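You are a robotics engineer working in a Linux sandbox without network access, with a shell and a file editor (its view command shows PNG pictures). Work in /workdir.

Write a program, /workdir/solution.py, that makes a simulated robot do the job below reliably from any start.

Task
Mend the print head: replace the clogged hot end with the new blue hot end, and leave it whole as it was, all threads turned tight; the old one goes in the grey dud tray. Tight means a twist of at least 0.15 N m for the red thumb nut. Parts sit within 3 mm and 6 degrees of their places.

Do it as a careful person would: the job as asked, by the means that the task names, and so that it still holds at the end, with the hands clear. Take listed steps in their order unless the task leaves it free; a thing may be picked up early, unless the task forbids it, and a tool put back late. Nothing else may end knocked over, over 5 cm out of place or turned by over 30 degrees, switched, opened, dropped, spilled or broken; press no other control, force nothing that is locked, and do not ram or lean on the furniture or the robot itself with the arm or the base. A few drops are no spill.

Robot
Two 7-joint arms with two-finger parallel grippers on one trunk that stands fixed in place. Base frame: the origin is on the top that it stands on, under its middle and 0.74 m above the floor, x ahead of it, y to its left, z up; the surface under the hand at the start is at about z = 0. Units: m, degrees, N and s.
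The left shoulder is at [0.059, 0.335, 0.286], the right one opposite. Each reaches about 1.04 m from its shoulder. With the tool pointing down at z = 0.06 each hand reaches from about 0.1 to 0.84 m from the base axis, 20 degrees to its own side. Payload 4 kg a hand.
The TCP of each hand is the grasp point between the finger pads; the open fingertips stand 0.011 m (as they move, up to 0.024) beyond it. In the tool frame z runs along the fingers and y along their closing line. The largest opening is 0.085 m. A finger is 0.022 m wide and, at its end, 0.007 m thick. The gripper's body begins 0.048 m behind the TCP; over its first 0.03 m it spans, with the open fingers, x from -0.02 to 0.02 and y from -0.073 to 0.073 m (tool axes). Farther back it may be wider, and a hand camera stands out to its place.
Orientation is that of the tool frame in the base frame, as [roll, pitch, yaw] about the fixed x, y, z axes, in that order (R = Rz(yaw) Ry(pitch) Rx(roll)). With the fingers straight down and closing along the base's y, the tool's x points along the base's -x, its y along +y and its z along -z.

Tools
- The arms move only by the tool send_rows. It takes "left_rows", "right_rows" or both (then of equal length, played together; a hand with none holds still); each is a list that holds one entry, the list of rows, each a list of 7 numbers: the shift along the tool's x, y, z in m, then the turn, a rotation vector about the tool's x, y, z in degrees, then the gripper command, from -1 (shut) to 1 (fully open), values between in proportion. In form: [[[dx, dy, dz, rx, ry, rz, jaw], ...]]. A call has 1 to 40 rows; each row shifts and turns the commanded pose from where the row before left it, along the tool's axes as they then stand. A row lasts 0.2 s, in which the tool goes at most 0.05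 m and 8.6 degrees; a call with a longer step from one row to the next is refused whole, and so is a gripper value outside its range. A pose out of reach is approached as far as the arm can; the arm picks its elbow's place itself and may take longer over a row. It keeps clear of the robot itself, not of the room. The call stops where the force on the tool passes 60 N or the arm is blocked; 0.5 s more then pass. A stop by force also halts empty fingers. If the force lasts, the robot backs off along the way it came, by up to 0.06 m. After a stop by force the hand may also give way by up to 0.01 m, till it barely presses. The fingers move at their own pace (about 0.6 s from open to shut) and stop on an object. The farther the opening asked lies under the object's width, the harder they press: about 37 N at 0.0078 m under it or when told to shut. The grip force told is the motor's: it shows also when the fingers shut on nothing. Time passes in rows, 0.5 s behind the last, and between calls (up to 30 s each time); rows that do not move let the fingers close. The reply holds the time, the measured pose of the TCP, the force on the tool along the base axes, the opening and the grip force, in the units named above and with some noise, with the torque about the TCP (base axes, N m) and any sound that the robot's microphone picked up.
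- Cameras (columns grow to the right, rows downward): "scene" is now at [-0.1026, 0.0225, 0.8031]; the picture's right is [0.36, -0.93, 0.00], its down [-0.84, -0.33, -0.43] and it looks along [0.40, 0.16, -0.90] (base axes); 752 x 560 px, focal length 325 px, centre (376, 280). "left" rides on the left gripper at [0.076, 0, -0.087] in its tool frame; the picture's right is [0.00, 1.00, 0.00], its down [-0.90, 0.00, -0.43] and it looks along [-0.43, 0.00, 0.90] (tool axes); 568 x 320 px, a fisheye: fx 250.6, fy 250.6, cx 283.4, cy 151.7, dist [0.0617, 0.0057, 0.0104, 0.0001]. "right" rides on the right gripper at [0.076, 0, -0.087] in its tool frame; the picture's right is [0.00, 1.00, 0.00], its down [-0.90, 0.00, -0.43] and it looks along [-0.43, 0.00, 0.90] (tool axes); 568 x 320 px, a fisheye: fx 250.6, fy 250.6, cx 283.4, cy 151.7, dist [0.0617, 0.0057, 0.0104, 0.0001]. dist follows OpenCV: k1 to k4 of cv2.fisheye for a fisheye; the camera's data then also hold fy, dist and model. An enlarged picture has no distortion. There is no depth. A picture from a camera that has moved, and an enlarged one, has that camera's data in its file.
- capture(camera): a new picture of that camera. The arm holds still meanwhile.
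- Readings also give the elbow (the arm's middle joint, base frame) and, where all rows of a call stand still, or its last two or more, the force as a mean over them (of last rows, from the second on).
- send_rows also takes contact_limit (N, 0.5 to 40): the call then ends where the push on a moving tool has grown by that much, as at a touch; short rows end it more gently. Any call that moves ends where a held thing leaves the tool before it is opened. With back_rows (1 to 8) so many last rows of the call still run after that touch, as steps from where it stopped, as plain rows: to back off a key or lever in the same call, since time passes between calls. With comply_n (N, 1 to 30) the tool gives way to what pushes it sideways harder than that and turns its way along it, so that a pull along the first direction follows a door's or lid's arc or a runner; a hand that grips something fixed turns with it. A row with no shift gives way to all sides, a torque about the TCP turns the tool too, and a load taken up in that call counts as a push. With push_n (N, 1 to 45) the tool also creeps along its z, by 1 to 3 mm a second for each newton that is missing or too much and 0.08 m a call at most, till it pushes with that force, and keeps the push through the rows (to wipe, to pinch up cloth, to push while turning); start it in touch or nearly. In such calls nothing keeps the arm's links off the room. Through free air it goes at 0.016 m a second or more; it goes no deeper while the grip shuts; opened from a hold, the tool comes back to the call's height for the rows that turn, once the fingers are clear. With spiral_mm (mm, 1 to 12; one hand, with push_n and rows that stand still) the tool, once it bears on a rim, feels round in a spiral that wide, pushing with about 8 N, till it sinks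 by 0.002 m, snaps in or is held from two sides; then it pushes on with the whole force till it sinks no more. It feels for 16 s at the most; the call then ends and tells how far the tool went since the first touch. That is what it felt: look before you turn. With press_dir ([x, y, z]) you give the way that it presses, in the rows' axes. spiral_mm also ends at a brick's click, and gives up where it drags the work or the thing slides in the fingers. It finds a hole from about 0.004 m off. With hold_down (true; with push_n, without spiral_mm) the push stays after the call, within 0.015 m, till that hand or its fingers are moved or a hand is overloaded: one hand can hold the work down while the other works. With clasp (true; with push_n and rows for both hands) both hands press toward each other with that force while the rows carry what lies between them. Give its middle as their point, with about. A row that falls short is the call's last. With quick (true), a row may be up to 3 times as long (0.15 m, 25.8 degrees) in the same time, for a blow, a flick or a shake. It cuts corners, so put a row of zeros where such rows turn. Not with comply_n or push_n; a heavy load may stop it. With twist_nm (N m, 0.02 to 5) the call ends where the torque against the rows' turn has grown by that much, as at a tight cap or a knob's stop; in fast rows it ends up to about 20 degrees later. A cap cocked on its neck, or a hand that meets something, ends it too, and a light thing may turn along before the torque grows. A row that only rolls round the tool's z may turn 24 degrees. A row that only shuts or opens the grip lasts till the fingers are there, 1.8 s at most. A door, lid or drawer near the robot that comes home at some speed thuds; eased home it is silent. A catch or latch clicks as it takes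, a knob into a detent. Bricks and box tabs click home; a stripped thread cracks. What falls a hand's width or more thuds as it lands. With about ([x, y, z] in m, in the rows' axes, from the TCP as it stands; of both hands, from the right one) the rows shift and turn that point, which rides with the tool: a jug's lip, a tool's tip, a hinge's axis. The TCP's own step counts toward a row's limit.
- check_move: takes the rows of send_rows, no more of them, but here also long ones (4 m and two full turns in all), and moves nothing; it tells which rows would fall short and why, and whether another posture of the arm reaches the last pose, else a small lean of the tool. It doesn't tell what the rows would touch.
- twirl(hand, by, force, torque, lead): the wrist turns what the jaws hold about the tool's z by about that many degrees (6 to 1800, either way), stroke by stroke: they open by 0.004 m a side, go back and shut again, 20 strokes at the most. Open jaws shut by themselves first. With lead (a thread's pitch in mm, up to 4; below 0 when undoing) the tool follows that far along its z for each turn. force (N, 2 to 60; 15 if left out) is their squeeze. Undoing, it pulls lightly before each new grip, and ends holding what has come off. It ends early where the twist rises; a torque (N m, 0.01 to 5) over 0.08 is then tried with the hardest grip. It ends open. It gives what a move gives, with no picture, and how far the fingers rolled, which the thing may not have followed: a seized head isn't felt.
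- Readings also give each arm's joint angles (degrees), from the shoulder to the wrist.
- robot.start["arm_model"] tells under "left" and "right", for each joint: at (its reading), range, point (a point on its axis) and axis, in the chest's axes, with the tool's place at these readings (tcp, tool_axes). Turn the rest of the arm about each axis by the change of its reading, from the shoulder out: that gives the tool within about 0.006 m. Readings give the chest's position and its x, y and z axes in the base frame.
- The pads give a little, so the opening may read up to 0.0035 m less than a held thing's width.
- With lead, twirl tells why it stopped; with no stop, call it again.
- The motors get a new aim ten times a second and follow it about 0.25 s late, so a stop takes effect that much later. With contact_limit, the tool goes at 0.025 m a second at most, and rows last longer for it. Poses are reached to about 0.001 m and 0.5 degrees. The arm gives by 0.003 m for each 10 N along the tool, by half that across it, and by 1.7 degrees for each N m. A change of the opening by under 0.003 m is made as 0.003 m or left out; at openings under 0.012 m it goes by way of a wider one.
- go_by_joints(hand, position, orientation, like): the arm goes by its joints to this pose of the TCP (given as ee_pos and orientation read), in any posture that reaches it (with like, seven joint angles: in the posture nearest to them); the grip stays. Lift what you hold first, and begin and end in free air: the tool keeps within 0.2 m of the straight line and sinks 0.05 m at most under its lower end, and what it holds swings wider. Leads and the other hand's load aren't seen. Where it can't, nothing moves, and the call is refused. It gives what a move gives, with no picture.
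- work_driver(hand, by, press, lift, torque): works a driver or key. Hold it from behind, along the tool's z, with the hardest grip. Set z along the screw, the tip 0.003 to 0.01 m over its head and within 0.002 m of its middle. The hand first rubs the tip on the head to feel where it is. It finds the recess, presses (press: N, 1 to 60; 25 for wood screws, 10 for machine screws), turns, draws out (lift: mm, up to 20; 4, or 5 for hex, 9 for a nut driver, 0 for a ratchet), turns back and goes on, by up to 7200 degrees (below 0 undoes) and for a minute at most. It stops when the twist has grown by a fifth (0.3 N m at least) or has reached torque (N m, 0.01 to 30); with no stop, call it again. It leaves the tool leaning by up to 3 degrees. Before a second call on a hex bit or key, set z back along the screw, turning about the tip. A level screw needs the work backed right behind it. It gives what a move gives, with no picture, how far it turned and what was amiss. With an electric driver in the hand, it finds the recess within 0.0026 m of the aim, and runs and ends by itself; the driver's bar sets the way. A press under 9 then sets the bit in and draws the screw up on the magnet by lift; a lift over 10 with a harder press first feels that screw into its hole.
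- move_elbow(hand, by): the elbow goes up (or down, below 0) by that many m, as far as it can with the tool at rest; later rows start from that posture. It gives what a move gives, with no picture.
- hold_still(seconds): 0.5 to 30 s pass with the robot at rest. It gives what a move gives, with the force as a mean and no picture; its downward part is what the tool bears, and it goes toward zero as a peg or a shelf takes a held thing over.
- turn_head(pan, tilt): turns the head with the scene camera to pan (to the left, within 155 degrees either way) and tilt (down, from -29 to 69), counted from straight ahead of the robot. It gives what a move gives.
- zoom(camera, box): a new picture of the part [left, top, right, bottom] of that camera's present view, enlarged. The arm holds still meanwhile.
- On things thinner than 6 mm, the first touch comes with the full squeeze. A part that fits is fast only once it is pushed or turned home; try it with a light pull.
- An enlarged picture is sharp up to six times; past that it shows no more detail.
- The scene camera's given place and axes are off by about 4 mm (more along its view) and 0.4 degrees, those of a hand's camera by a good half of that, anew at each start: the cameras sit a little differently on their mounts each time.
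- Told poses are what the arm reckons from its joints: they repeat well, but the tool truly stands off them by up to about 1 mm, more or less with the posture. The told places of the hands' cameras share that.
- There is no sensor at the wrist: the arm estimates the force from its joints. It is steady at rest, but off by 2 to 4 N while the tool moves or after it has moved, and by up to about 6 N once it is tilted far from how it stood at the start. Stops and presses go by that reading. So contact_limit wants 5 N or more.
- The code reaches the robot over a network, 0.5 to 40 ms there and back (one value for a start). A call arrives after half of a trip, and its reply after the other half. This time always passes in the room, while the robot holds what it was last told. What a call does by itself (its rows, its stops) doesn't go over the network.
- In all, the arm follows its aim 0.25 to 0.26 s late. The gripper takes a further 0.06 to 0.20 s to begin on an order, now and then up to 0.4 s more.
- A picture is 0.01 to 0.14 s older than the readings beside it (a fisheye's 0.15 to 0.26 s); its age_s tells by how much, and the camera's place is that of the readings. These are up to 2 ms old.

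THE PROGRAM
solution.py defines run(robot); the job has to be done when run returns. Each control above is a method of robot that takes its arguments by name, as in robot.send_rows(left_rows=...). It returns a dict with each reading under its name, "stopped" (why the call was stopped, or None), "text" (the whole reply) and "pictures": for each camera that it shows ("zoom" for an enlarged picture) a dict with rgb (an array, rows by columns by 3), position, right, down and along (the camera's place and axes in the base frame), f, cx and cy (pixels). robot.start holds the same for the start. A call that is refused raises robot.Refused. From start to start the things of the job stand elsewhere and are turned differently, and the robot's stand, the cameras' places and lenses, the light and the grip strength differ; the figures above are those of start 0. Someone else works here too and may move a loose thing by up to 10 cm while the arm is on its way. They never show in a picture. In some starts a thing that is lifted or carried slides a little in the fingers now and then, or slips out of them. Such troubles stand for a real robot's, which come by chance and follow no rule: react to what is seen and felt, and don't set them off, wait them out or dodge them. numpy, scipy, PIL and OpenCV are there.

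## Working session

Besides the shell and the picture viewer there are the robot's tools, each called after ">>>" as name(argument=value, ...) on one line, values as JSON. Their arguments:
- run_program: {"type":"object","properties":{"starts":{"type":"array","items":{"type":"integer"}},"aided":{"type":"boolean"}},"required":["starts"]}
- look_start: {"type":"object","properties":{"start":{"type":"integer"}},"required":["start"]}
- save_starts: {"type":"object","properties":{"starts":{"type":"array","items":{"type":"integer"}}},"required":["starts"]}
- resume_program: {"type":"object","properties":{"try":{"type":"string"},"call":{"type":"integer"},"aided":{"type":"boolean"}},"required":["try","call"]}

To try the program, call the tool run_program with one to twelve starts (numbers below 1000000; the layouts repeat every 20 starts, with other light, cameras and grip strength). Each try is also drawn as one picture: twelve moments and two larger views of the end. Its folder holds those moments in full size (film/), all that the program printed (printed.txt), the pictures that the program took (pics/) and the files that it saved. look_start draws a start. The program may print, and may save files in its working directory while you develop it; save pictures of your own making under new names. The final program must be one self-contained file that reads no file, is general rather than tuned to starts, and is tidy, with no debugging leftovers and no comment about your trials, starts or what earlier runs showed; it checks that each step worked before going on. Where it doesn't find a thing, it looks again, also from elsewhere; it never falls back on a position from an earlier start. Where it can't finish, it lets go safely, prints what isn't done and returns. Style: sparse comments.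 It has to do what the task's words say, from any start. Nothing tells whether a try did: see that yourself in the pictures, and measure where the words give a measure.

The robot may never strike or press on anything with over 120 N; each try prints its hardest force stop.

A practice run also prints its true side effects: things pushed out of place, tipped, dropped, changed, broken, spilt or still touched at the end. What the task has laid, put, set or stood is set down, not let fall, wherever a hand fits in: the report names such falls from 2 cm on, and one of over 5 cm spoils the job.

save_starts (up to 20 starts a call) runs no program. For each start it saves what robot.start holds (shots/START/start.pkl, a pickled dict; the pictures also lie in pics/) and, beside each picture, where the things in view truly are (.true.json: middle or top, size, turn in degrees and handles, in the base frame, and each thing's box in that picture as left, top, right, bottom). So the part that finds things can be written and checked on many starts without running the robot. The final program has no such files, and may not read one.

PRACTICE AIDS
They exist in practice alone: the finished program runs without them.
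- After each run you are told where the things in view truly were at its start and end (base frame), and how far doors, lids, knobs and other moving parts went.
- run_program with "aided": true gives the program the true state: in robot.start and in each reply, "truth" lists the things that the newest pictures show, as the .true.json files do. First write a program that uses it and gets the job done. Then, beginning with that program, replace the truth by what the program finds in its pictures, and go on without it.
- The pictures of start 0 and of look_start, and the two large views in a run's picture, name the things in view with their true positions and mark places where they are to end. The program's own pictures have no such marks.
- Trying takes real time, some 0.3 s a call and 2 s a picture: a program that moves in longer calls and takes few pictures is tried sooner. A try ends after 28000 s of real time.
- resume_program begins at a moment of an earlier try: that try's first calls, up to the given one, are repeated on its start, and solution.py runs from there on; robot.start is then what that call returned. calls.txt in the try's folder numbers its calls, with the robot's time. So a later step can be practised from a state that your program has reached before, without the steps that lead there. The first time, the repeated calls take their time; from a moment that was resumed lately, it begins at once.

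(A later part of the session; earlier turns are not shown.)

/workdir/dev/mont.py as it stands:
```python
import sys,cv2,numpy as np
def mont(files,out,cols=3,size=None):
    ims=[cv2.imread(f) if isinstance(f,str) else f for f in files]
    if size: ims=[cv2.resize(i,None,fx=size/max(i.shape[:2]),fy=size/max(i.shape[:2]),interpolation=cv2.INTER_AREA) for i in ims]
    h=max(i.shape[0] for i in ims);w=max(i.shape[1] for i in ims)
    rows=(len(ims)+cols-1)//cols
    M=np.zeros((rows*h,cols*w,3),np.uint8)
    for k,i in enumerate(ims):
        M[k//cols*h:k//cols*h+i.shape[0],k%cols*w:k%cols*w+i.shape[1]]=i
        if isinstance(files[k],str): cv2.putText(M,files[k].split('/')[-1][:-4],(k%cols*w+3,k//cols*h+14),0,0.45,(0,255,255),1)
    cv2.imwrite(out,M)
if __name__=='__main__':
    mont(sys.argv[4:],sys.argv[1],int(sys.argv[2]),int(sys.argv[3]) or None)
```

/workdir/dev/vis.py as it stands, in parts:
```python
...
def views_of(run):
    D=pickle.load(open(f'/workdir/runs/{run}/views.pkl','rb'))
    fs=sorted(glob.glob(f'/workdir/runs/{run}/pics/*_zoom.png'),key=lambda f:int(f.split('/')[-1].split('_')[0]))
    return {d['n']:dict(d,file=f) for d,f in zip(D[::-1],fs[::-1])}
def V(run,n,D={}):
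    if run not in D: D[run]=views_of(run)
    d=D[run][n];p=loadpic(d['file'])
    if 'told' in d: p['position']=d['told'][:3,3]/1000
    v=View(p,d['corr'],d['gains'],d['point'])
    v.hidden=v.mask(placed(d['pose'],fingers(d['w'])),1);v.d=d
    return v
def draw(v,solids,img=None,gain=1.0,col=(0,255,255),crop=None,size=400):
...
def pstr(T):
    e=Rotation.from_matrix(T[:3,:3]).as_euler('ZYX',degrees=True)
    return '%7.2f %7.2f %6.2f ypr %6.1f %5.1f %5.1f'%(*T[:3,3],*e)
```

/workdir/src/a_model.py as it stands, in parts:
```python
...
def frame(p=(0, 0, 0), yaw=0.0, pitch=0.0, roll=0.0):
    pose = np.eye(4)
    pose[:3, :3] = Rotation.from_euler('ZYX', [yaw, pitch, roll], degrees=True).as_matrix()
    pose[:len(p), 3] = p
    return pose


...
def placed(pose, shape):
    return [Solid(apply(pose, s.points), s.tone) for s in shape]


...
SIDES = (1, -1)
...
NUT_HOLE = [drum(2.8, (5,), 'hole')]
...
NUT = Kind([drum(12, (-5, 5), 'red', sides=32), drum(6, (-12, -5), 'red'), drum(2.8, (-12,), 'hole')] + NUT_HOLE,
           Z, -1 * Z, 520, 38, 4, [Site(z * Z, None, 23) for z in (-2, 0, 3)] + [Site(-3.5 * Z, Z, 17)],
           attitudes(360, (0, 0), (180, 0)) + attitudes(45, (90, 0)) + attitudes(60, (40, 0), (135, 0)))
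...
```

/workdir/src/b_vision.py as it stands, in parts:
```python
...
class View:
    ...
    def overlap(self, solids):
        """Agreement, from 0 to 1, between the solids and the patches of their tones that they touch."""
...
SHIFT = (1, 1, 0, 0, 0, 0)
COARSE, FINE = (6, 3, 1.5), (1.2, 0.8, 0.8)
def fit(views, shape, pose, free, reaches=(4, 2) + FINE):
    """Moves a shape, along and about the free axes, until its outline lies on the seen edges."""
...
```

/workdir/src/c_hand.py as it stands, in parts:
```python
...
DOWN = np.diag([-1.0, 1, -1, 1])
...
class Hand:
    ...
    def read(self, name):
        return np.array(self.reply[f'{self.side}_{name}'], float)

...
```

>>> run_program(starts=[37,25,28,31], aided=true)

```text
start 37: the program ran to its end; ended at 948 s after 504 calls; force stops 0; side effects: none; picture: runs/018_start37/film.png
truly, at the start (base frame, m): new blue hot end middle [0.378, -0.092, 0.021], turned 1.0 degrees; orange fan shroud middle [0.269, -0.02, 0.054], turned -90.0 degrees; red thumb nut middle [0.28, 0.02, 0.065], turned -90.0 degrees; red thumb nut middle [0.28, -0.06, 0.065], turned -90.0 degrees; clogged hot end middle [0.276, -0.02, 0.041], turned -90.0 degrees; dud tray top [0.335, 0.155, 0.014], turned -90.0 degrees; print head leaflet middle [0.568, 0.05, 0.133], turned -90.0 degrees; print head carriage middle [0.296, -0.02, 0.044], turned -90.0 degrees; grey dud tray middle [0.335, 0.155, 0.023], turned -90.0 degrees; print head board middle [0.3, -0.02, 0.015], turned -90.0 degrees
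truly, at the end (base frame, m): new blue hot end middle [0.277, -0.02, 0.041], turned -90.0 degrees; orange fan shroud middle [0.269, -0.02, 0.054], turned -89.0 degrees; red thumb nut middle [0.28, 0.02, 0.065], turned 92.0 degrees; red thumb nut middle [0.28, -0.06, 0.065], turned -89.0 degrees; clogged hot end middle [0.337, 0.157, 0.025], turned -180.0 degrees; dud tray top [0.335, 0.155, 0.014], turned -90.0 degrees; print head carriage middle [0.296, -0.02, 0.044], turned -90.0 degrees; print head board middle [0.3, -0.02, 0.015], turned -90.0 degrees; grey dud tray middle [0.335, 0.155, 0.023], turned -90.0 degrees; print head leaflet middle [0.568, 0.05, 0.133], turned -90.0 degrees
Trying again: it slipped out of the fingers
The print head is mended.

start 25: the program ran to its end; ended at 981 s after 502 calls; force stops 0; side effects: none; picture: runs/018_start25/film.png
truly, at the start (base frame, m): new blue hot end middle [0.295, -0.218, 0.021], turned -179.0 degrees; orange fan shroud middle [0.269, -0.07, 0.054], turned -90.0 degrees; red thumb nut middle [0.28, -0.03, 0.065], turned -90.0 degrees; red thumb nut middle [0.28, -0.11, 0.065], turned -90.0 degrees; clogged hot end middle [0.276, -0.07, 0.041], turned -90.0 degrees; dud tray top [0.335, 0.105, 0.014], turned -90.0 degrees; grey dud tray middle [0.335, 0.105, 0.023], turned -90.0 degrees; print head carriage middle [0.296, -0.07, 0.044], turned -90.0 degrees; print head leaflet middle [0.568, -0.051, 0.133], turned -92.0 degrees; print head board middle [0.3, -0.07, 0.015], turned -90.0 degrees
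truly, at the end (base frame, m): new blue hot end middle [0.276, -0.07, 0.041], turned -91.0 degrees; orange fan shroud middle [0.269, -0.07, 0.054], turned -91.0 degrees; red thumb nut middle [0.28, -0.03, 0.065], turned 158.0 degrees; red thumb nut middle [0.279, -0.11, 0.065], turned 164.0 degrees; clogged hot end middle [0.334, 0.105, 0.025], turned 180.0 degrees; dud tray top [0.335, 0.105, 0.014], turned -90.0 degrees; print head carriage middle [0.296, -0.07, 0.044], turned -91.0 degrees; print head board middle [0.3, -0.07, 0.015], turned -90.0 degrees; grey dud tray middle [0.335, 0.105, 0.023], turned -90.0 degrees; print head leaflet middle [0.568, -0.051, 0.133], turned -92.0 degrees
The print head is mended.

start 28: the program ran to its end; ended at 44 s after 29 calls; force stops 0; side effects: none; picture: runs/018_start28/film.png
truly, at the start (base frame, m): new blue hot end middle [0.46, -0.193, 0.021], turned -22.0 degrees; orange fan shroud middle [0.319, -0.12, 0.054], turned -90.0 degrees; red thumb nut middle [0.33, -0.08, 0.065], turned -90.0 degrees; red thumb nut middle [0.33, -0.16, 0.065], turned -90.0 degrees; clogged hot end middle [0.326, -0.12, 0.041], turned -90.0 degrees; dud tray top [0.385, 0.055, 0.014], turned -90.0 degrees; print head carriage middle [0.346, -0.12, 0.044], turned -90.0 degrees; print head board middle [0.35, -0.12, 0.015], turned -90.0 degrees; print head leaflet middle [0.618, -0.137, 0.133], turned -92.0 degrees; grey dud tray middle [0.385, 0.055, 0.023], turned -90.0 degrees
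truly, at the end (base frame, m): new blue hot end middle [0.46, -0.193, 0.021], turned -22.0 degrees; orange fan shroud middle [0.319, -0.12, 0.054], turned -90.0 degrees; red thumb nut middle [0.33, -0.08, 0.065], turned -90.0 degrees; red thumb nut middle [0.33, -0.16, 0.065], turned -90.0 degrees; clogged hot end middle [0.326, -0.12, 0.041], turned -90.0 degrees; dud tray top [0.385, 0.055, 0.014], turned -90.0 degrees; print head carriage middle [0.346, -0.12, 0.044], turned -90.0 degrees; print head board middle [0.35, -0.12, 0.015], turned -90.0 degrees; grey dud tray middle [0.385, 0.055, 0.023], turned -90.0 degrees; print head leaflet middle [0.618, -0.137, 0.133], turned -92.0 degrees
Trying again: the views of the nuts do not agree
Trying again: the arm did not get where it was sent
Trying again: the arm did not get where it was sent
Trying again: the arm did not get where it was sent
Trying again: the arm did not get where it was sent
Trying again: the arm did not get where it was sent
Trying again: the arm did not get where it was sent
Trying again: the arm did not get where it was sent
Trying again: the arm did not get where it was sent
Trying again: the arm did not get where it was sent
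Trying again: the arm did not get where it was sent
Trying again: the arm did not get where it was sent
Not done: find the print head; take off the left nut; take off the right nut; take off the fan shroud; put the clogged hot end in the dud tray; fit the new hot end; fit the fan shroud; screw the left nut tight; screw the right nut tight; leave the clogged hot end in the dud tray

start 31: the program ran to its end; ended at 34 s after 28 calls; force stops 0; side effects: none; picture: runs/018_start31/film.png
truly, at the start (base frame, m): new blue hot end middle [0.391, -0.229, 0.021], turned 124.0 degrees; orange fan shroud middle [0.269, -0.02, 0.054], turned -90.0 degrees; red thumb nut middle [0.28, 0.02, 0.065], turned -90.0 degrees; red thumb nut middle [0.28, -0.06, 0.065], turned -90.0 degrees; clogged hot end middle [0.276, -0.02, 0.041], turned -90.0 degrees; dud tray top [0.335, 0.155, 0.014], turned -90.0 degrees; grey dud tray middle [0.335, 0.155, 0.023], turned -90.0 degrees; print head leaflet middle [0.563, 0.007, 0.133], turned -88.0 degrees; print head carriage middle [0.296, -0.02, 0.044], turned -90.0 degrees; print head board middle [0.3, -0.02, 0.015], turned -90.0 degrees
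truly, at the end (base frame, m): new blue hot end middle [0.391, -0.229, 0.021], turned 124.0 degrees; orange fan shroud middle [0.269, -0.02, 0.054], turned -90.0 degrees; red thumb nut middle [0.28, 0.02, 0.065], turned -90.0 degrees; red thumb nut middle [0.28, -0.06, 0.065], turned -90.0 degrees; clogged hot end middle [0.276, -0.02, 0.041], turned -90.0 degrees; dud tray top [0.335, 0.155, 0.014], turned -90.0 degrees; print head carriage middle [0.296, -0.02, 0.044], turned -90.0 degrees; print head board middle [0.3, -0.02, 0.015], turned -90.0 degrees; grey dud tray middle [0.335, 0.155, 0.023], turned -90.0 degrees; print head leaflet middle [0.563, 0.007, 0.133], turned -88.0 degrees
Trying again: the views of the nuts do not agree
Trying again: the arm did not get where it was sent
Trying again: the arm did not get where it was sent
Trying again: the arm did not get where it was sent
Trying again: the arm did not get where it was sent
Trying again: the arm did not get where it was sent
Trying again: the arm did not get where it was sent
Trying again: the arm did not get where it was sent
Trying again: the arm did not get where it was sent
Trying again: the arm did not get where it was sent
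Trying again: the arm did not get where it was sent
Trying again: the arm did not get where it was sent
Not done: find the print head; take off the left nut; take off the right nut; take off the fan shroud; put the clogged hot end in the dud tray; fit the new hot end; fit the fan shroud; screw the left nut tight; screw the right nut tight; leave the clogged hot end in the dud tray
```

```bash
cd /workdir; head -14 runs/018_start28/log.txt | cut -c1-330; head -12 runs/018_start31/log.txt | cut -c1-330; cat runs/018_start31/calls.txt | tr '\n' ';'; for s in 25 37; do head -6 runs/018_start$s/log.txt | cut -c1-150; done
```

```text
   0     0  #### step 0 real 0
   4    12   =spot_head 329.2 -118.6 0.0 ypr -1.3 0.0 0.0 gains [0.75 0.77 0.73] 
  16    32   !! calibrate the views of the nuts do not agree
  17    33  >> send_rows [0.3291, -0.165, 0.1533] 0.0852 [-1.7, 1.9, -0.5] left hand out of reach, approached as far as the arm can: row 4 (row 4: joint 6, 7 at its end (1 is at the shoulder); short by 0.011 m and 0.0 degrees)
  18    35  >> send_rows [0.3291, -0.1651, 0.1533] 0.0852 [-1.7, 1.8, -0.6] left hand out of reach, approached as far as the arm can: row 1 (row 1: joint 6, 7 at its end (1 is at the shoulder); short by 0.036 m and 0.0 degrees)
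  19    36  >> send_rows [0.3291, -0.1651, 0.1533] 0.0852 [-1.7, 1.8, -0.6] left hand out of reach, approached as far as the arm can: row 1 (row 1: joint 6, 7 at its end (1 is at the shoulder); short by 0.037 m and 0.0 degrees)
  20    36  >> send_rows [0.3291, -0.1651, 0.1533] 0.0852 [-1.7, 1.9, -0.5] left hand out of reach, approached as far as the arm can: row 1 (row 1: joint 6, 7 at its end (1 is at the shoulder); short by 0.036 m and 0.0 degrees)
  21    37  >> send_rows [0.3291, -0.1651, 0.1533] 0.0852 [-1.6, 1.8, -0.6] left hand out of reach, approached as far as the arm can: row 1 (row 1: joint 6, 7 at its end (1 is at the shoulder); short by 0.036 m and 0.0 degrees)
  22    38  >> send_rows [0.3291, -0.1651, 0.1533] 0.0852 [-1.7, 1.9, -0.6] left hand out of reach, approached as far as the arm can: row 1 (row 1: joint 6, 7 at its end (1 is at the shoulder); short by 0.036 m and 0.0 degrees)
  23    38  >> send_rows [0.3291, -0.1651, 0.1533] 0.0852 [-1.7, 1.8, -0.5] left hand out of reach, approached as far as the arm can: row 1 (row 1: joint 6, 7 at its end (1 is at the shoulder); short by 0.036 m and 0.0 degrees)
  24    39  >> send_rows [0.3291, -0.1651, 0.1533] 0.0852 [-1.6, 1.9, -0.6] left hand out of reach, approached as far as the arm can: row 1 (row 1: joint 6, 7 at its end (1 is at the shoulder); short by 0.036 m and 0.0 degrees)
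  25    40  >> send_rows [0.3291, -0.1651, 0.1533] 0.0852 [-1.7, 1.8, -0.5] left hand out of reach, approached as far as the arm can: row 1 (row 1: joint 6, 7 at its end (1 is at the shoulder); short by 0.036 m and 0.0 degrees)
  26    41  >> send_rows [0.3291, -0.1651, 0.1533] 0.0852 [-1.7, 1.9, -0.6] left hand out of reach, approached as far as the arm can: row 1 (row 1: joint 6, 7 at its end (1 is at the shoulder); short by 0.036 m and 0.0 degrees)
  27    41  >> send_rows [0.3291, -0.1652, 0.1533] 0.0852 [-1.7, 1.8, -0.5] left hand out of reach, approached as far as the arm can: row 1 (row 1: joint 6, 7 at its end (1 is at the shoulder); short by 0.036 m and 0.0 degrees)
   0     0  #### step 0 real 0
   4     7   =spot_head 277.3 -17.6 0.0 ypr 0.2 0.0 0.0 gains [0.9  0.98 1.07] 
  15    23   !! calibrate the views of the nuts do not agree
  16    24  >> send_rows [0.2778, -0.0635, 0.1523] 0.0852 [-3.3, -0.1, -0.1] left hand out of reach, approached as far as the arm can: row 4 (row 4: joint 6, 7 at its end (1 is at the shoulder); short by 0.041 m and 0.0 degrees)
  17    26  >> send_rows [0.2778, -0.0637, 0.1523] 0.0852 [-3.3, -0.1, -0.1] left hand out of reach, approached as far as the arm can: row 1 (row 1: joint 6, 7 at its end (1 is at the shoulder); short by 0.039 m and 0.0 degrees)
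  18    26  >> send_rows [0.2778, -0.0637, 0.1523] 0.0852 [-3.3, -0.1, -0.1] left hand out of reach, approached as far as the arm can: row 1 (row 1: joint 6, 7 at its end (1 is at the shoulder); short by 0.04 m and 0.0 degrees)
  19    27  >> send_rows [0.2778, -0.0637, 0.1523] 0.0852 [-3.3, -0.1, -0.1] left hand out of reach, approached as far as the arm can: row 1 (row 1: joint 6, 7 at its end (1 is at the shoulder); short by 0.039 m and 0.0 degrees)
  20    28  >> send_rows [0.2778, -0.0637, 0.1523] 0.0852 [-3.3, -0.1, -0.2] left hand out of reach, approached as far as the arm can: row 1 (row 1: joint 6, 7 at its end (1 is at the shoulder); short by 0.039 m and 0.0 degrees)
  21    28  >> send_rows [0.2778, -0.0637, 0.1523] 0.0852 [-3.3, -0.2, -0.1] left hand out of reach, approached as far as the arm can: row 1 (row 1: joint 6, 7 at its end (1 is at the shoulder); short by 0.039 m and 0.0 degrees)
  22    29  >> send_rows [0.2778, -0.0638, 0.1523] 0.0852 [-3.3, -0.1, -0.2] left hand out of reach, approached as far as the arm can: row 1 (row 1: joint 6, 7 at its end (1 is at the shoulder); short by 0.039 m and 0.0 degrees)
  23    30  >> send_rows [0.2778, -0.0637, 0.1523] 0.0852 [-3.3, -0.2, -0.2] left hand out of reach, approached as far as the arm can: row 1 (row 1: joint 6, 7 at its end (1 is at the shoulder); short by 0.039 m and 0.0 degrees)
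  24    31  >> send_rows [0.2778, -0.0637, 0.1523] 0.0852 [-3.3, -0.1, -0.2] left hand out of reach, approached as far as the arm can: row 1 (row 1: joint 6, 7 at its end (1 is at the shoulder); short by 0.039 m and 0.0 degrees)
1 4.0 s send_rows;2 5.7 s send_rows;3 6.7 s hold_still;4 6.7 s zoom;5 8.0 s move_elbow;6 9.5 s send_rows;7 10.5 s hold_still;8 10.5 s zoom;9 11.8 s move_elbow;10 17.6 s send_rows;11 18.6 s hold_still;12 18.6 s zoom;13 21.7 s send_rows;14 22.7 s hold_still;15 22.7 s zoom;16 24.2 s send_rows;17 25.6 s send_rows;18 26.3 s send_rows;19 27.1 s send_rows;20 27.8 s send_rows;21 28.4 s send_rows;22 29.1 s send_rows;23 29.9 s send_rows;24 30.6 s send_rows;25 31.2 s send_rows;26 31.9 s send_rows;27 33.0 s send_rows;28 33.9 s send_rows;   0     0  #### step 0 real 0
   4    11   =spot_head 277.7 -70.3 0.0 ypr -0.2 0.0 0.0 gains [0.92 0.94 0.95] 
  16    29   =calibrate corr 0.3 2.0 -0.5 ypr -0.2 -0.3 0.0 head 279.7 -71.5 0.0 ypr 0.0 0.0 0.0 err [-0.4 -1.5  0.5] Tyaw 0.0 Ttilt 0 
  20    39   =feel_top 74.11 
  25    43   =calibrate corr 0.0 2.1 -0.6 ypr -0.1 -0.3 0.1 head 279.7 -71.4 0.1 ypr 0.0 0.0 0.0 err [-0.4 -1.4  0.6] Tyaw 0.0 Ttilt 0 
  30    49   =survey tray 334.2 103.3 0.1 ypr -179.8 0.0 0.0 clutter [[293.0, -211.0]] 
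   0     0  #### step 0 real 0
   4     7   =spot_head 279.7 -23.8 0.0 ypr -0.2 0.0 0.0 gains [1.12 1.2  1.26] 
  15    23   =calibrate corr 3.5 -0.5 2.0 ypr 0.1 0.2 -0.1 head 280.1 -19.2 0.0 ypr -0.1 0.0 0.0 err [0.2 0.8 0.5] Tyaw 0.0 Ttilt 0 
  18    31   =feel_top 74.81 
  22    34   =calibrate corr 3.0 -0.0 1.1 ypr 0.2 0.3 -0.1 head 280.1 -19.1 0.8 ypr -0.2 0.0 0.0 err [0.2 0.9 1.3] Tyaw 0.0 Ttilt 0 
  26    39   =survey tray 337.2 159.0 0.8 ypr -180.0 0.0 0.0 clutter [[379.0, -95.0]] 
```

```bash
cd /workdir; cat > /tmp/t.py <<'EOF'
exec(open('/workdir/dev/vis.py').read())
ims=[]
for run in ('018_start28','018_start31'):
    D=views_of(run)
    for n in list(D)[:4]:
        v=V(run,n);H=v.d['head'];sol=[];out=''
        for s in SIDES:
            P=fit([v],NUT.shape,H@frame((0,40*s,69)),SHIFT,(10,)+COARSE);Q=fit([v],NUT_HOLE,P,SHIFT,FINE)
            out+=' | %s ov %.2f hole %s'%(P[:2,3],v.overlap(placed(P,NUT.shape)),Q[:2,3]);sol+=placed(P,NUT.shape[:1])+placed(Q,NUT_HOLE)
        print(run,n,pstr(v.d['pose']@DOWN),out);ims.append(draw(v,sol,gain=1.3))
mont(ims,'v/a.png',4,400)
EOF
rm -f v/a.png; python /tmp/t.py
```

```text
018_start28 16  329.10 -165.10 153.40 ypr  -90.2  -0.1   0.2  | [329.65 -80.7 ] ov 0.50 hole [331.32 -80.46] | [ 331.1  -158.48] ov 0.87 hole [ 331.24 -159.07]
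018_start28 12  283.50 -118.20 154.20 ypr -179.8  -0.1  -0.0  | [330.62 -81.5 ] ov 0.88 hole [330.82 -81.19] | [ 330.6  -159.62] ov 0.89 hole [ 330.77 -159.7 ]
018_start28 8  374.80 -117.40 179.00 ypr   -0.0  -0.1   0.0  | [330.17 -81.56] ov 0.81 hole [330.48 -80.48] | [ 329.98 -157.7 ] ov 0.62 hole [ 330.46 -159.2 ]
018_start31 15  277.80  -63.70 152.30 ypr  -90.1   0.0  -0.1  | [281.22  19.16] ov 0.91 hole [281.28  19.32] | [280.96 -57.85] ov 0.84 hole [281.51 -58.69]
018_start31 12  232.00  -17.80 154.50 ypr  179.6   0.2  -0.0  | [279.58  15.85] ov 0.88 hole [279.71  16.14] | [279.8  -61.43] ov 0.88 hole [279.95 -61.64]
018_start31 8  323.30  -17.20 192.20 ypr    0.1   0.0  -0.1  | [277.64  19.88] ov 0.66 hole [278.11  21.2 ] | [278.2  -55.77] ov 0.61 hole [278.33 -57.17]
```

View /workdir/v/a.png

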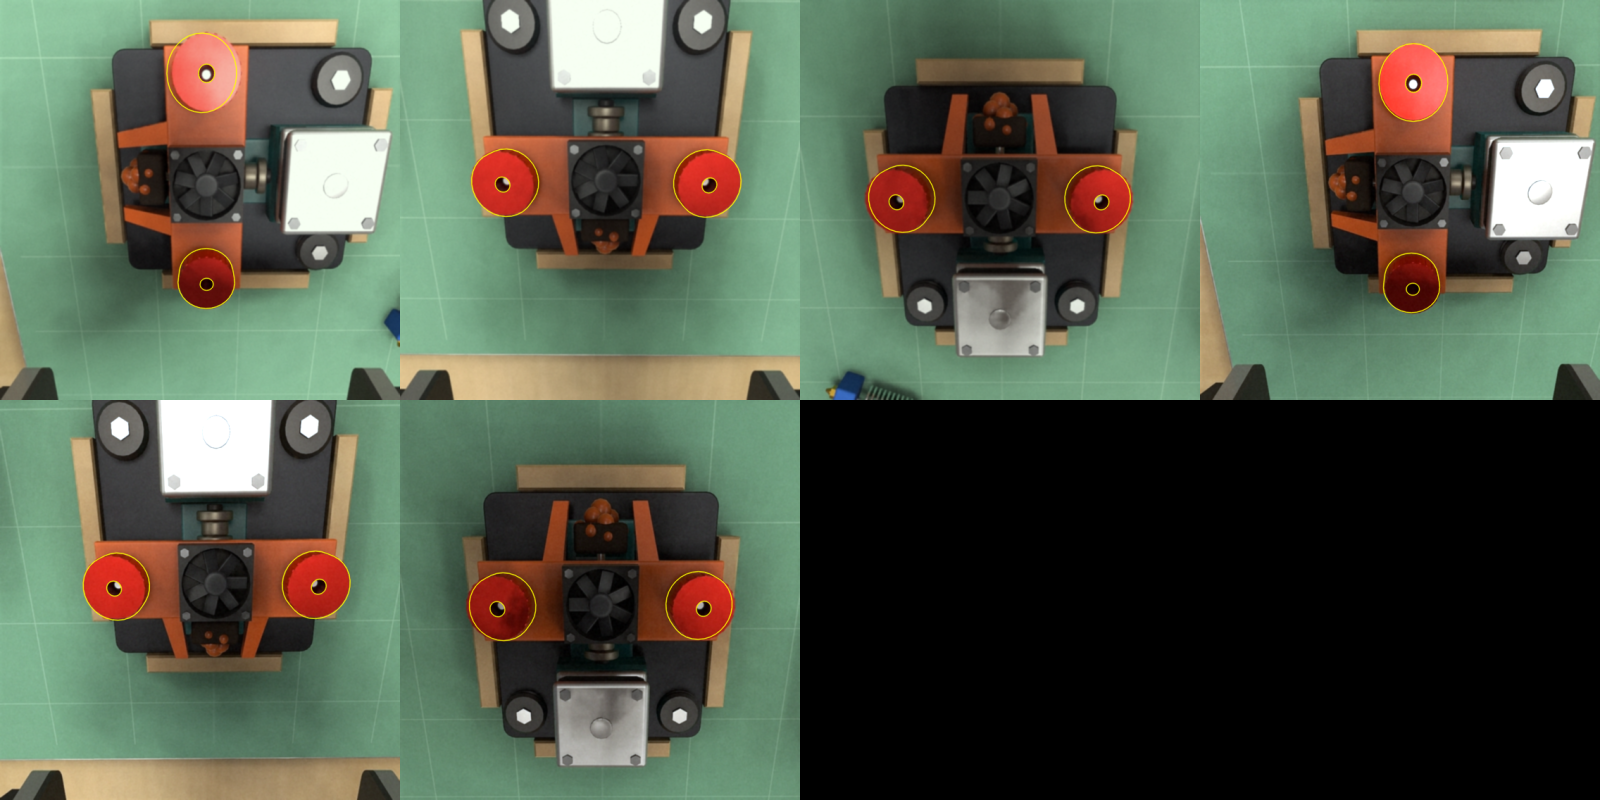

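```bash
cd /workdir; wc -l src/*.py; cat src/a_model.py
```

```text
  194 src/a_model.py
  242 src/b_vision.py
  213 src/c_hand.py
  553 src/d_job.py
 1202 total
"""Replace the clogged hot end of a print head. Lengths are in mm, angles in degrees."""
import contextlib
import functools
import itertools
from collections import namedtuple

import cv2
import numpy as np
from scipy.ndimage import maximum_filter1d
from scipy.optimize import least_squares
from scipy.spatial import ConvexHull
from scipy.spatial.transform import Rotation

X, Y, Z = np.eye(3)
inv = np.linalg.inv


class Trouble(Exception):
    """A step went wrong and can be tried again."""


class Unfinished(Exception):
    """A step could not be done."""


def frame(p=(0, 0, 0), yaw=0.0, pitch=0.0, roll=0.0):
    pose = np.eye(4)
    pose[:3, :3] = Rotation.from_euler('ZYX', [yaw, pitch, roll], degrees=True).as_matrix()
    pose[:len(p), 3] = p
    return pose


def apply(pose, points):
    return np.asarray(points, float) @ pose[:3, :3].T + pose[:3, 3]


def heading(v):
    return np.degrees(np.arctan2(v[1], v[0]))


def wrap(angle):
    return (angle + 180) % 360 - 180


def between(a, b):
    return np.degrees(np.arccos(np.clip(a @ b, -1, 1)))


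def turn_of(pose):
    return Rotation.from_matrix(pose[:3, :3]).as_rotvec(degrees=True)


def norm(v):
    return np.linalg.norm(v, axis=-1)


# A shape is a list of convex solids; a solid's tone is the look by which it shows in a picture.
Solid = namedtuple('Solid', 'points tone')


def box(x, y, z, tone=None):
    return Solid(np.array(list(itertools.product(x, y, z)), float), tone)


def drum(radius, span, tone=None, at=(0, 0), axis='z', sides=24):
    a = np.linspace(0, 2 * np.pi, sides, endpoint=False)
    ring = np.column_stack([radius * np.cos(a), radius * np.sin(a)]) + at
    points = np.vstack([np.column_stack([ring, np.full(sides, h)]) for h in span])
    return Solid(points if axis == 'z' else points[:, [2, 0, 1]], tone)


def rounded(solid, radius):
    ball = np.array([d / norm(d) for d in itertools.product(np.arange(-1, 2), repeat=3) if any(d)])
    points = (solid.points[:, None] + radius * ball).reshape(-1, 3)
    return Solid(points[ConvexHull(points).vertices], solid.tone)


def join(*solids):
    return Solid(np.vstack([s.points for s in solids]), solids[0].tone)


def placed(pose, shape):
    return [Solid(apply(pose, s.points), s.tone) for s in shape]


def skin(shape, step):
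    """Points all over the surface of a shape."""
    found = []
    for solid in shape:
        if np.ptp(solid.points, axis=0).min() > 0:
            for corners in solid.points[ConvexHull(solid.points).simplices]:
                n = int(norm(corners - corners[[1, 2, 0]]).max() / step) + 1
                i, j = np.triu_indices(n + 1)
                found.append(np.column_stack([i, j - i, n - j]) / n @ corners)
    points = np.vstack(found)
    return points[np.unique(np.round(points * 3 / step), axis=0, return_index=True)[1]]


# The head's frame lies on the table between the studs, with x toward the motor.
MAT_TOP, MAT_FAR, TRAY_FLOOR, STUD_Y, NUT_TOP, THREAD_PITCH, THREAD_LENGTH = 10, 160, 14, 40, 74, 0.8, 5
SIDES = (1, -1)


def mirrored(*solids):
    return [Solid(s.points * [1, side, 1], s.tone) for side in SIDES for s in solids]


def leaflet(foot):
    return [box((foot + 0.36 * z, 420), (-330, 330), (0, z + 3)) for z in range(0, 270, 4)]


MAT = box((-120, MAT_FAR), (-290, 290), (0, MAT_TOP))
CARRIAGE = [box((-42, 74), (-52, 52), (10, 26)), box((-52, -43), (-35, 35), (10, 31)),
            box((75, 84), (-35, 35), (10, 31)), box((-31, 32), (-15, 15), (26, 30)),
            box((-17, 12), (-15, 15), (26, 38)), box((31, 75), (-22, 22), (26, 66)),
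            *mirrored(box((-24, 56), (53, 62), (10, 31)), drum(11, (26, 39), at=(60, 38)),
                      drum(6, (26, 54), at=(0, STUD_Y)), drum(2.5, (54, 66), at=(0, STUD_Y)))]
STANDOFF = [drum(5.77, (54,), 'bright', sides=6)]
STUD = [join(drum(2.5, (61, 65), 'plain'), drum(1.5, (66,))), join(drum(4, (57,)), drum(2.5, (61,)))]
TRAY = [rounded(box((-40, 40), (-50, 50), (15, 31), 'grey'), 5)]
TRAY_WALLS = [box((-45, 45), (-55, 55), (10, TRAY_FLOOR)), box((41, 46), (-56, 56), (10, 36)),
              box((-46, -41), (-56, 56), (10, 36)), *mirrored(box((-46, 46), (51, 56), (10, 36)))]
NUT_HOLE = [drum(2.8, (5,), 'hole')]

# A grip site: where the pads meet the part, their closing line (None: any across its axis) and its width there.
Site = namedtuple('Site', 'point across width')
# mark: middle of the main tone; area: that tone's area from above; room: free radius wanted on the mat;
# entry: how far above its seat the part first meets its guides; attitudes: guesses at how it may lie.
Kind = namedtuple('Kind', 'shape axis mark area room entry sites attitudes')


def attitudes(step, *leans):
    return [frame(yaw=yaw, pitch=pitch, roll=roll) for pitch, roll in leans for yaw in range(0, 360, step)]


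def hot_end(block, nozzle, mark, area):
    shape = [drum(11, (-13, 13), 'fins', axis='x'), rounded(box((-28, -20), (-9, 9), (-9, 9), block), 2),
             nozzle, drum(8, (13, 28), axis='x', sides=12)]
    sites = [Site(x * X + Z, None, 22) for x in (-20, -26, -8, 4)] + [Site(-4 * X, X, 66)]
    return Kind(shape if block is None else [shape[1], shape[0]] + shape[2:], X, mark, area, 52, 8, sites,
                attitudes(30, (0, 0), (35, 0), (-35, 0)) + attitudes(45, (0, 45), (80, 0), (-80, 0)))


NUT = Kind([drum(12, (-5, 5), 'red', sides=32), drum(6, (-12, -5), 'red'), drum(2.8, (-12,), 'hole')] + NUT_HOLE,
           Z, -1 * Z, 520, 38, 4, [Site(z * Z, None, 23) for z in (-2, 0, 3)] + [Site(-3.5 * Z, Z, 17)],
           attitudes(360, (0, 0), (180, 0)) + attitudes(45, (90, 0)) + attitudes(60, (40, 0), (135, 0)))
SHROUD = Kind([box((-16, 16), (-50, 50), (-3, 0), 'orange'), box((-15, 15), (-15, 15), (0, 10)),
               *mirrored(join(box((-16,), (17, 25), (-16, 0), 'orange'), box((-38,), (14, 19), (-16, -9))))],
              Z, np.array([-4, 0, -3]), 2700, 68, 12,
              [Site(5 * Z, X, 30), Site(5 * Z, Y, 30)] + [Site(34 * side * Y - Z, X, 32) for side in SIDES]
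              + [Site(np.array([-18, 0, -8]), Y, 49)] + [Site(34 * side * Y - 1.5 * Z, Z, 3) for side in SIDES],
              attitudes(30, (0, 0), (0, 25), (0, -25), (35, 0), (-35, 0), (90, 0), (-90, 0), (180, 0)))
NEW_END = hot_end('blue', drum(4, (-37, -30), axis='x', sides=8), -24 * X, 380)
OLD_END = hot_end(None, drum(6.5, (-38, -31), 'orange', axis='x', sides=8), 0 * X, 600)


class Part:
    def __init__(self, name, kind, seat):
        self.name, self.kind, self.seat = name, kind, frame(seat)
        self.skin = skin(kind.shape, 3)
        self.pose = self.last_seen = None
        self.bad_grips = []

    def solids(self):
        return [] if self.pose is None else placed(self.pose, self.kind.shape)

    def points(self):
        return self.skin[:0] if self.pose is None else apply(self.pose, self.skin)

    def tilt(self, pose):
        return abs(between(pose[:3, :3] @ self.kind.axis, Z) - between(self.kind.axis, Z))


def fingertip(width):
    """How far the fingertips stand beyond the TCP."""
    return np.sqrt(57 ** 2 - (width / 2 - 7) ** 2) - 33.6


def fingers(width):
    tip, half = fingertip(width), width / 2
    return mirrored(box((-11, 11), (half, half + 7), (tip - 37, tip)),
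                    join(box((-8, 8), (half + 5, half + 13), (tip - 6, tip - 30)),
                         box((-8, 8), (half + 5, half + 19), (tip - 42,))),
                    box((-19, 19), (half, half + 35), (tip - 70, tip - 42)))


PALM = [box((-20, 20), (-73, 73), (-105, -48)), box((-56, 99), (-18, 18), (-123, -85)),
        box((35, 82), (-54, 54), (-180, -135)), drum(48, (-340, -100), sides=8)]


@functools.lru_cache(None)
def gripper(width):
    shape = fingers(width)
    return np.vstack([skin(shape[::3], 4), skin(shape[1::3], 6), skin(shape[2::3], 10), skin(PALM, 20)])
```

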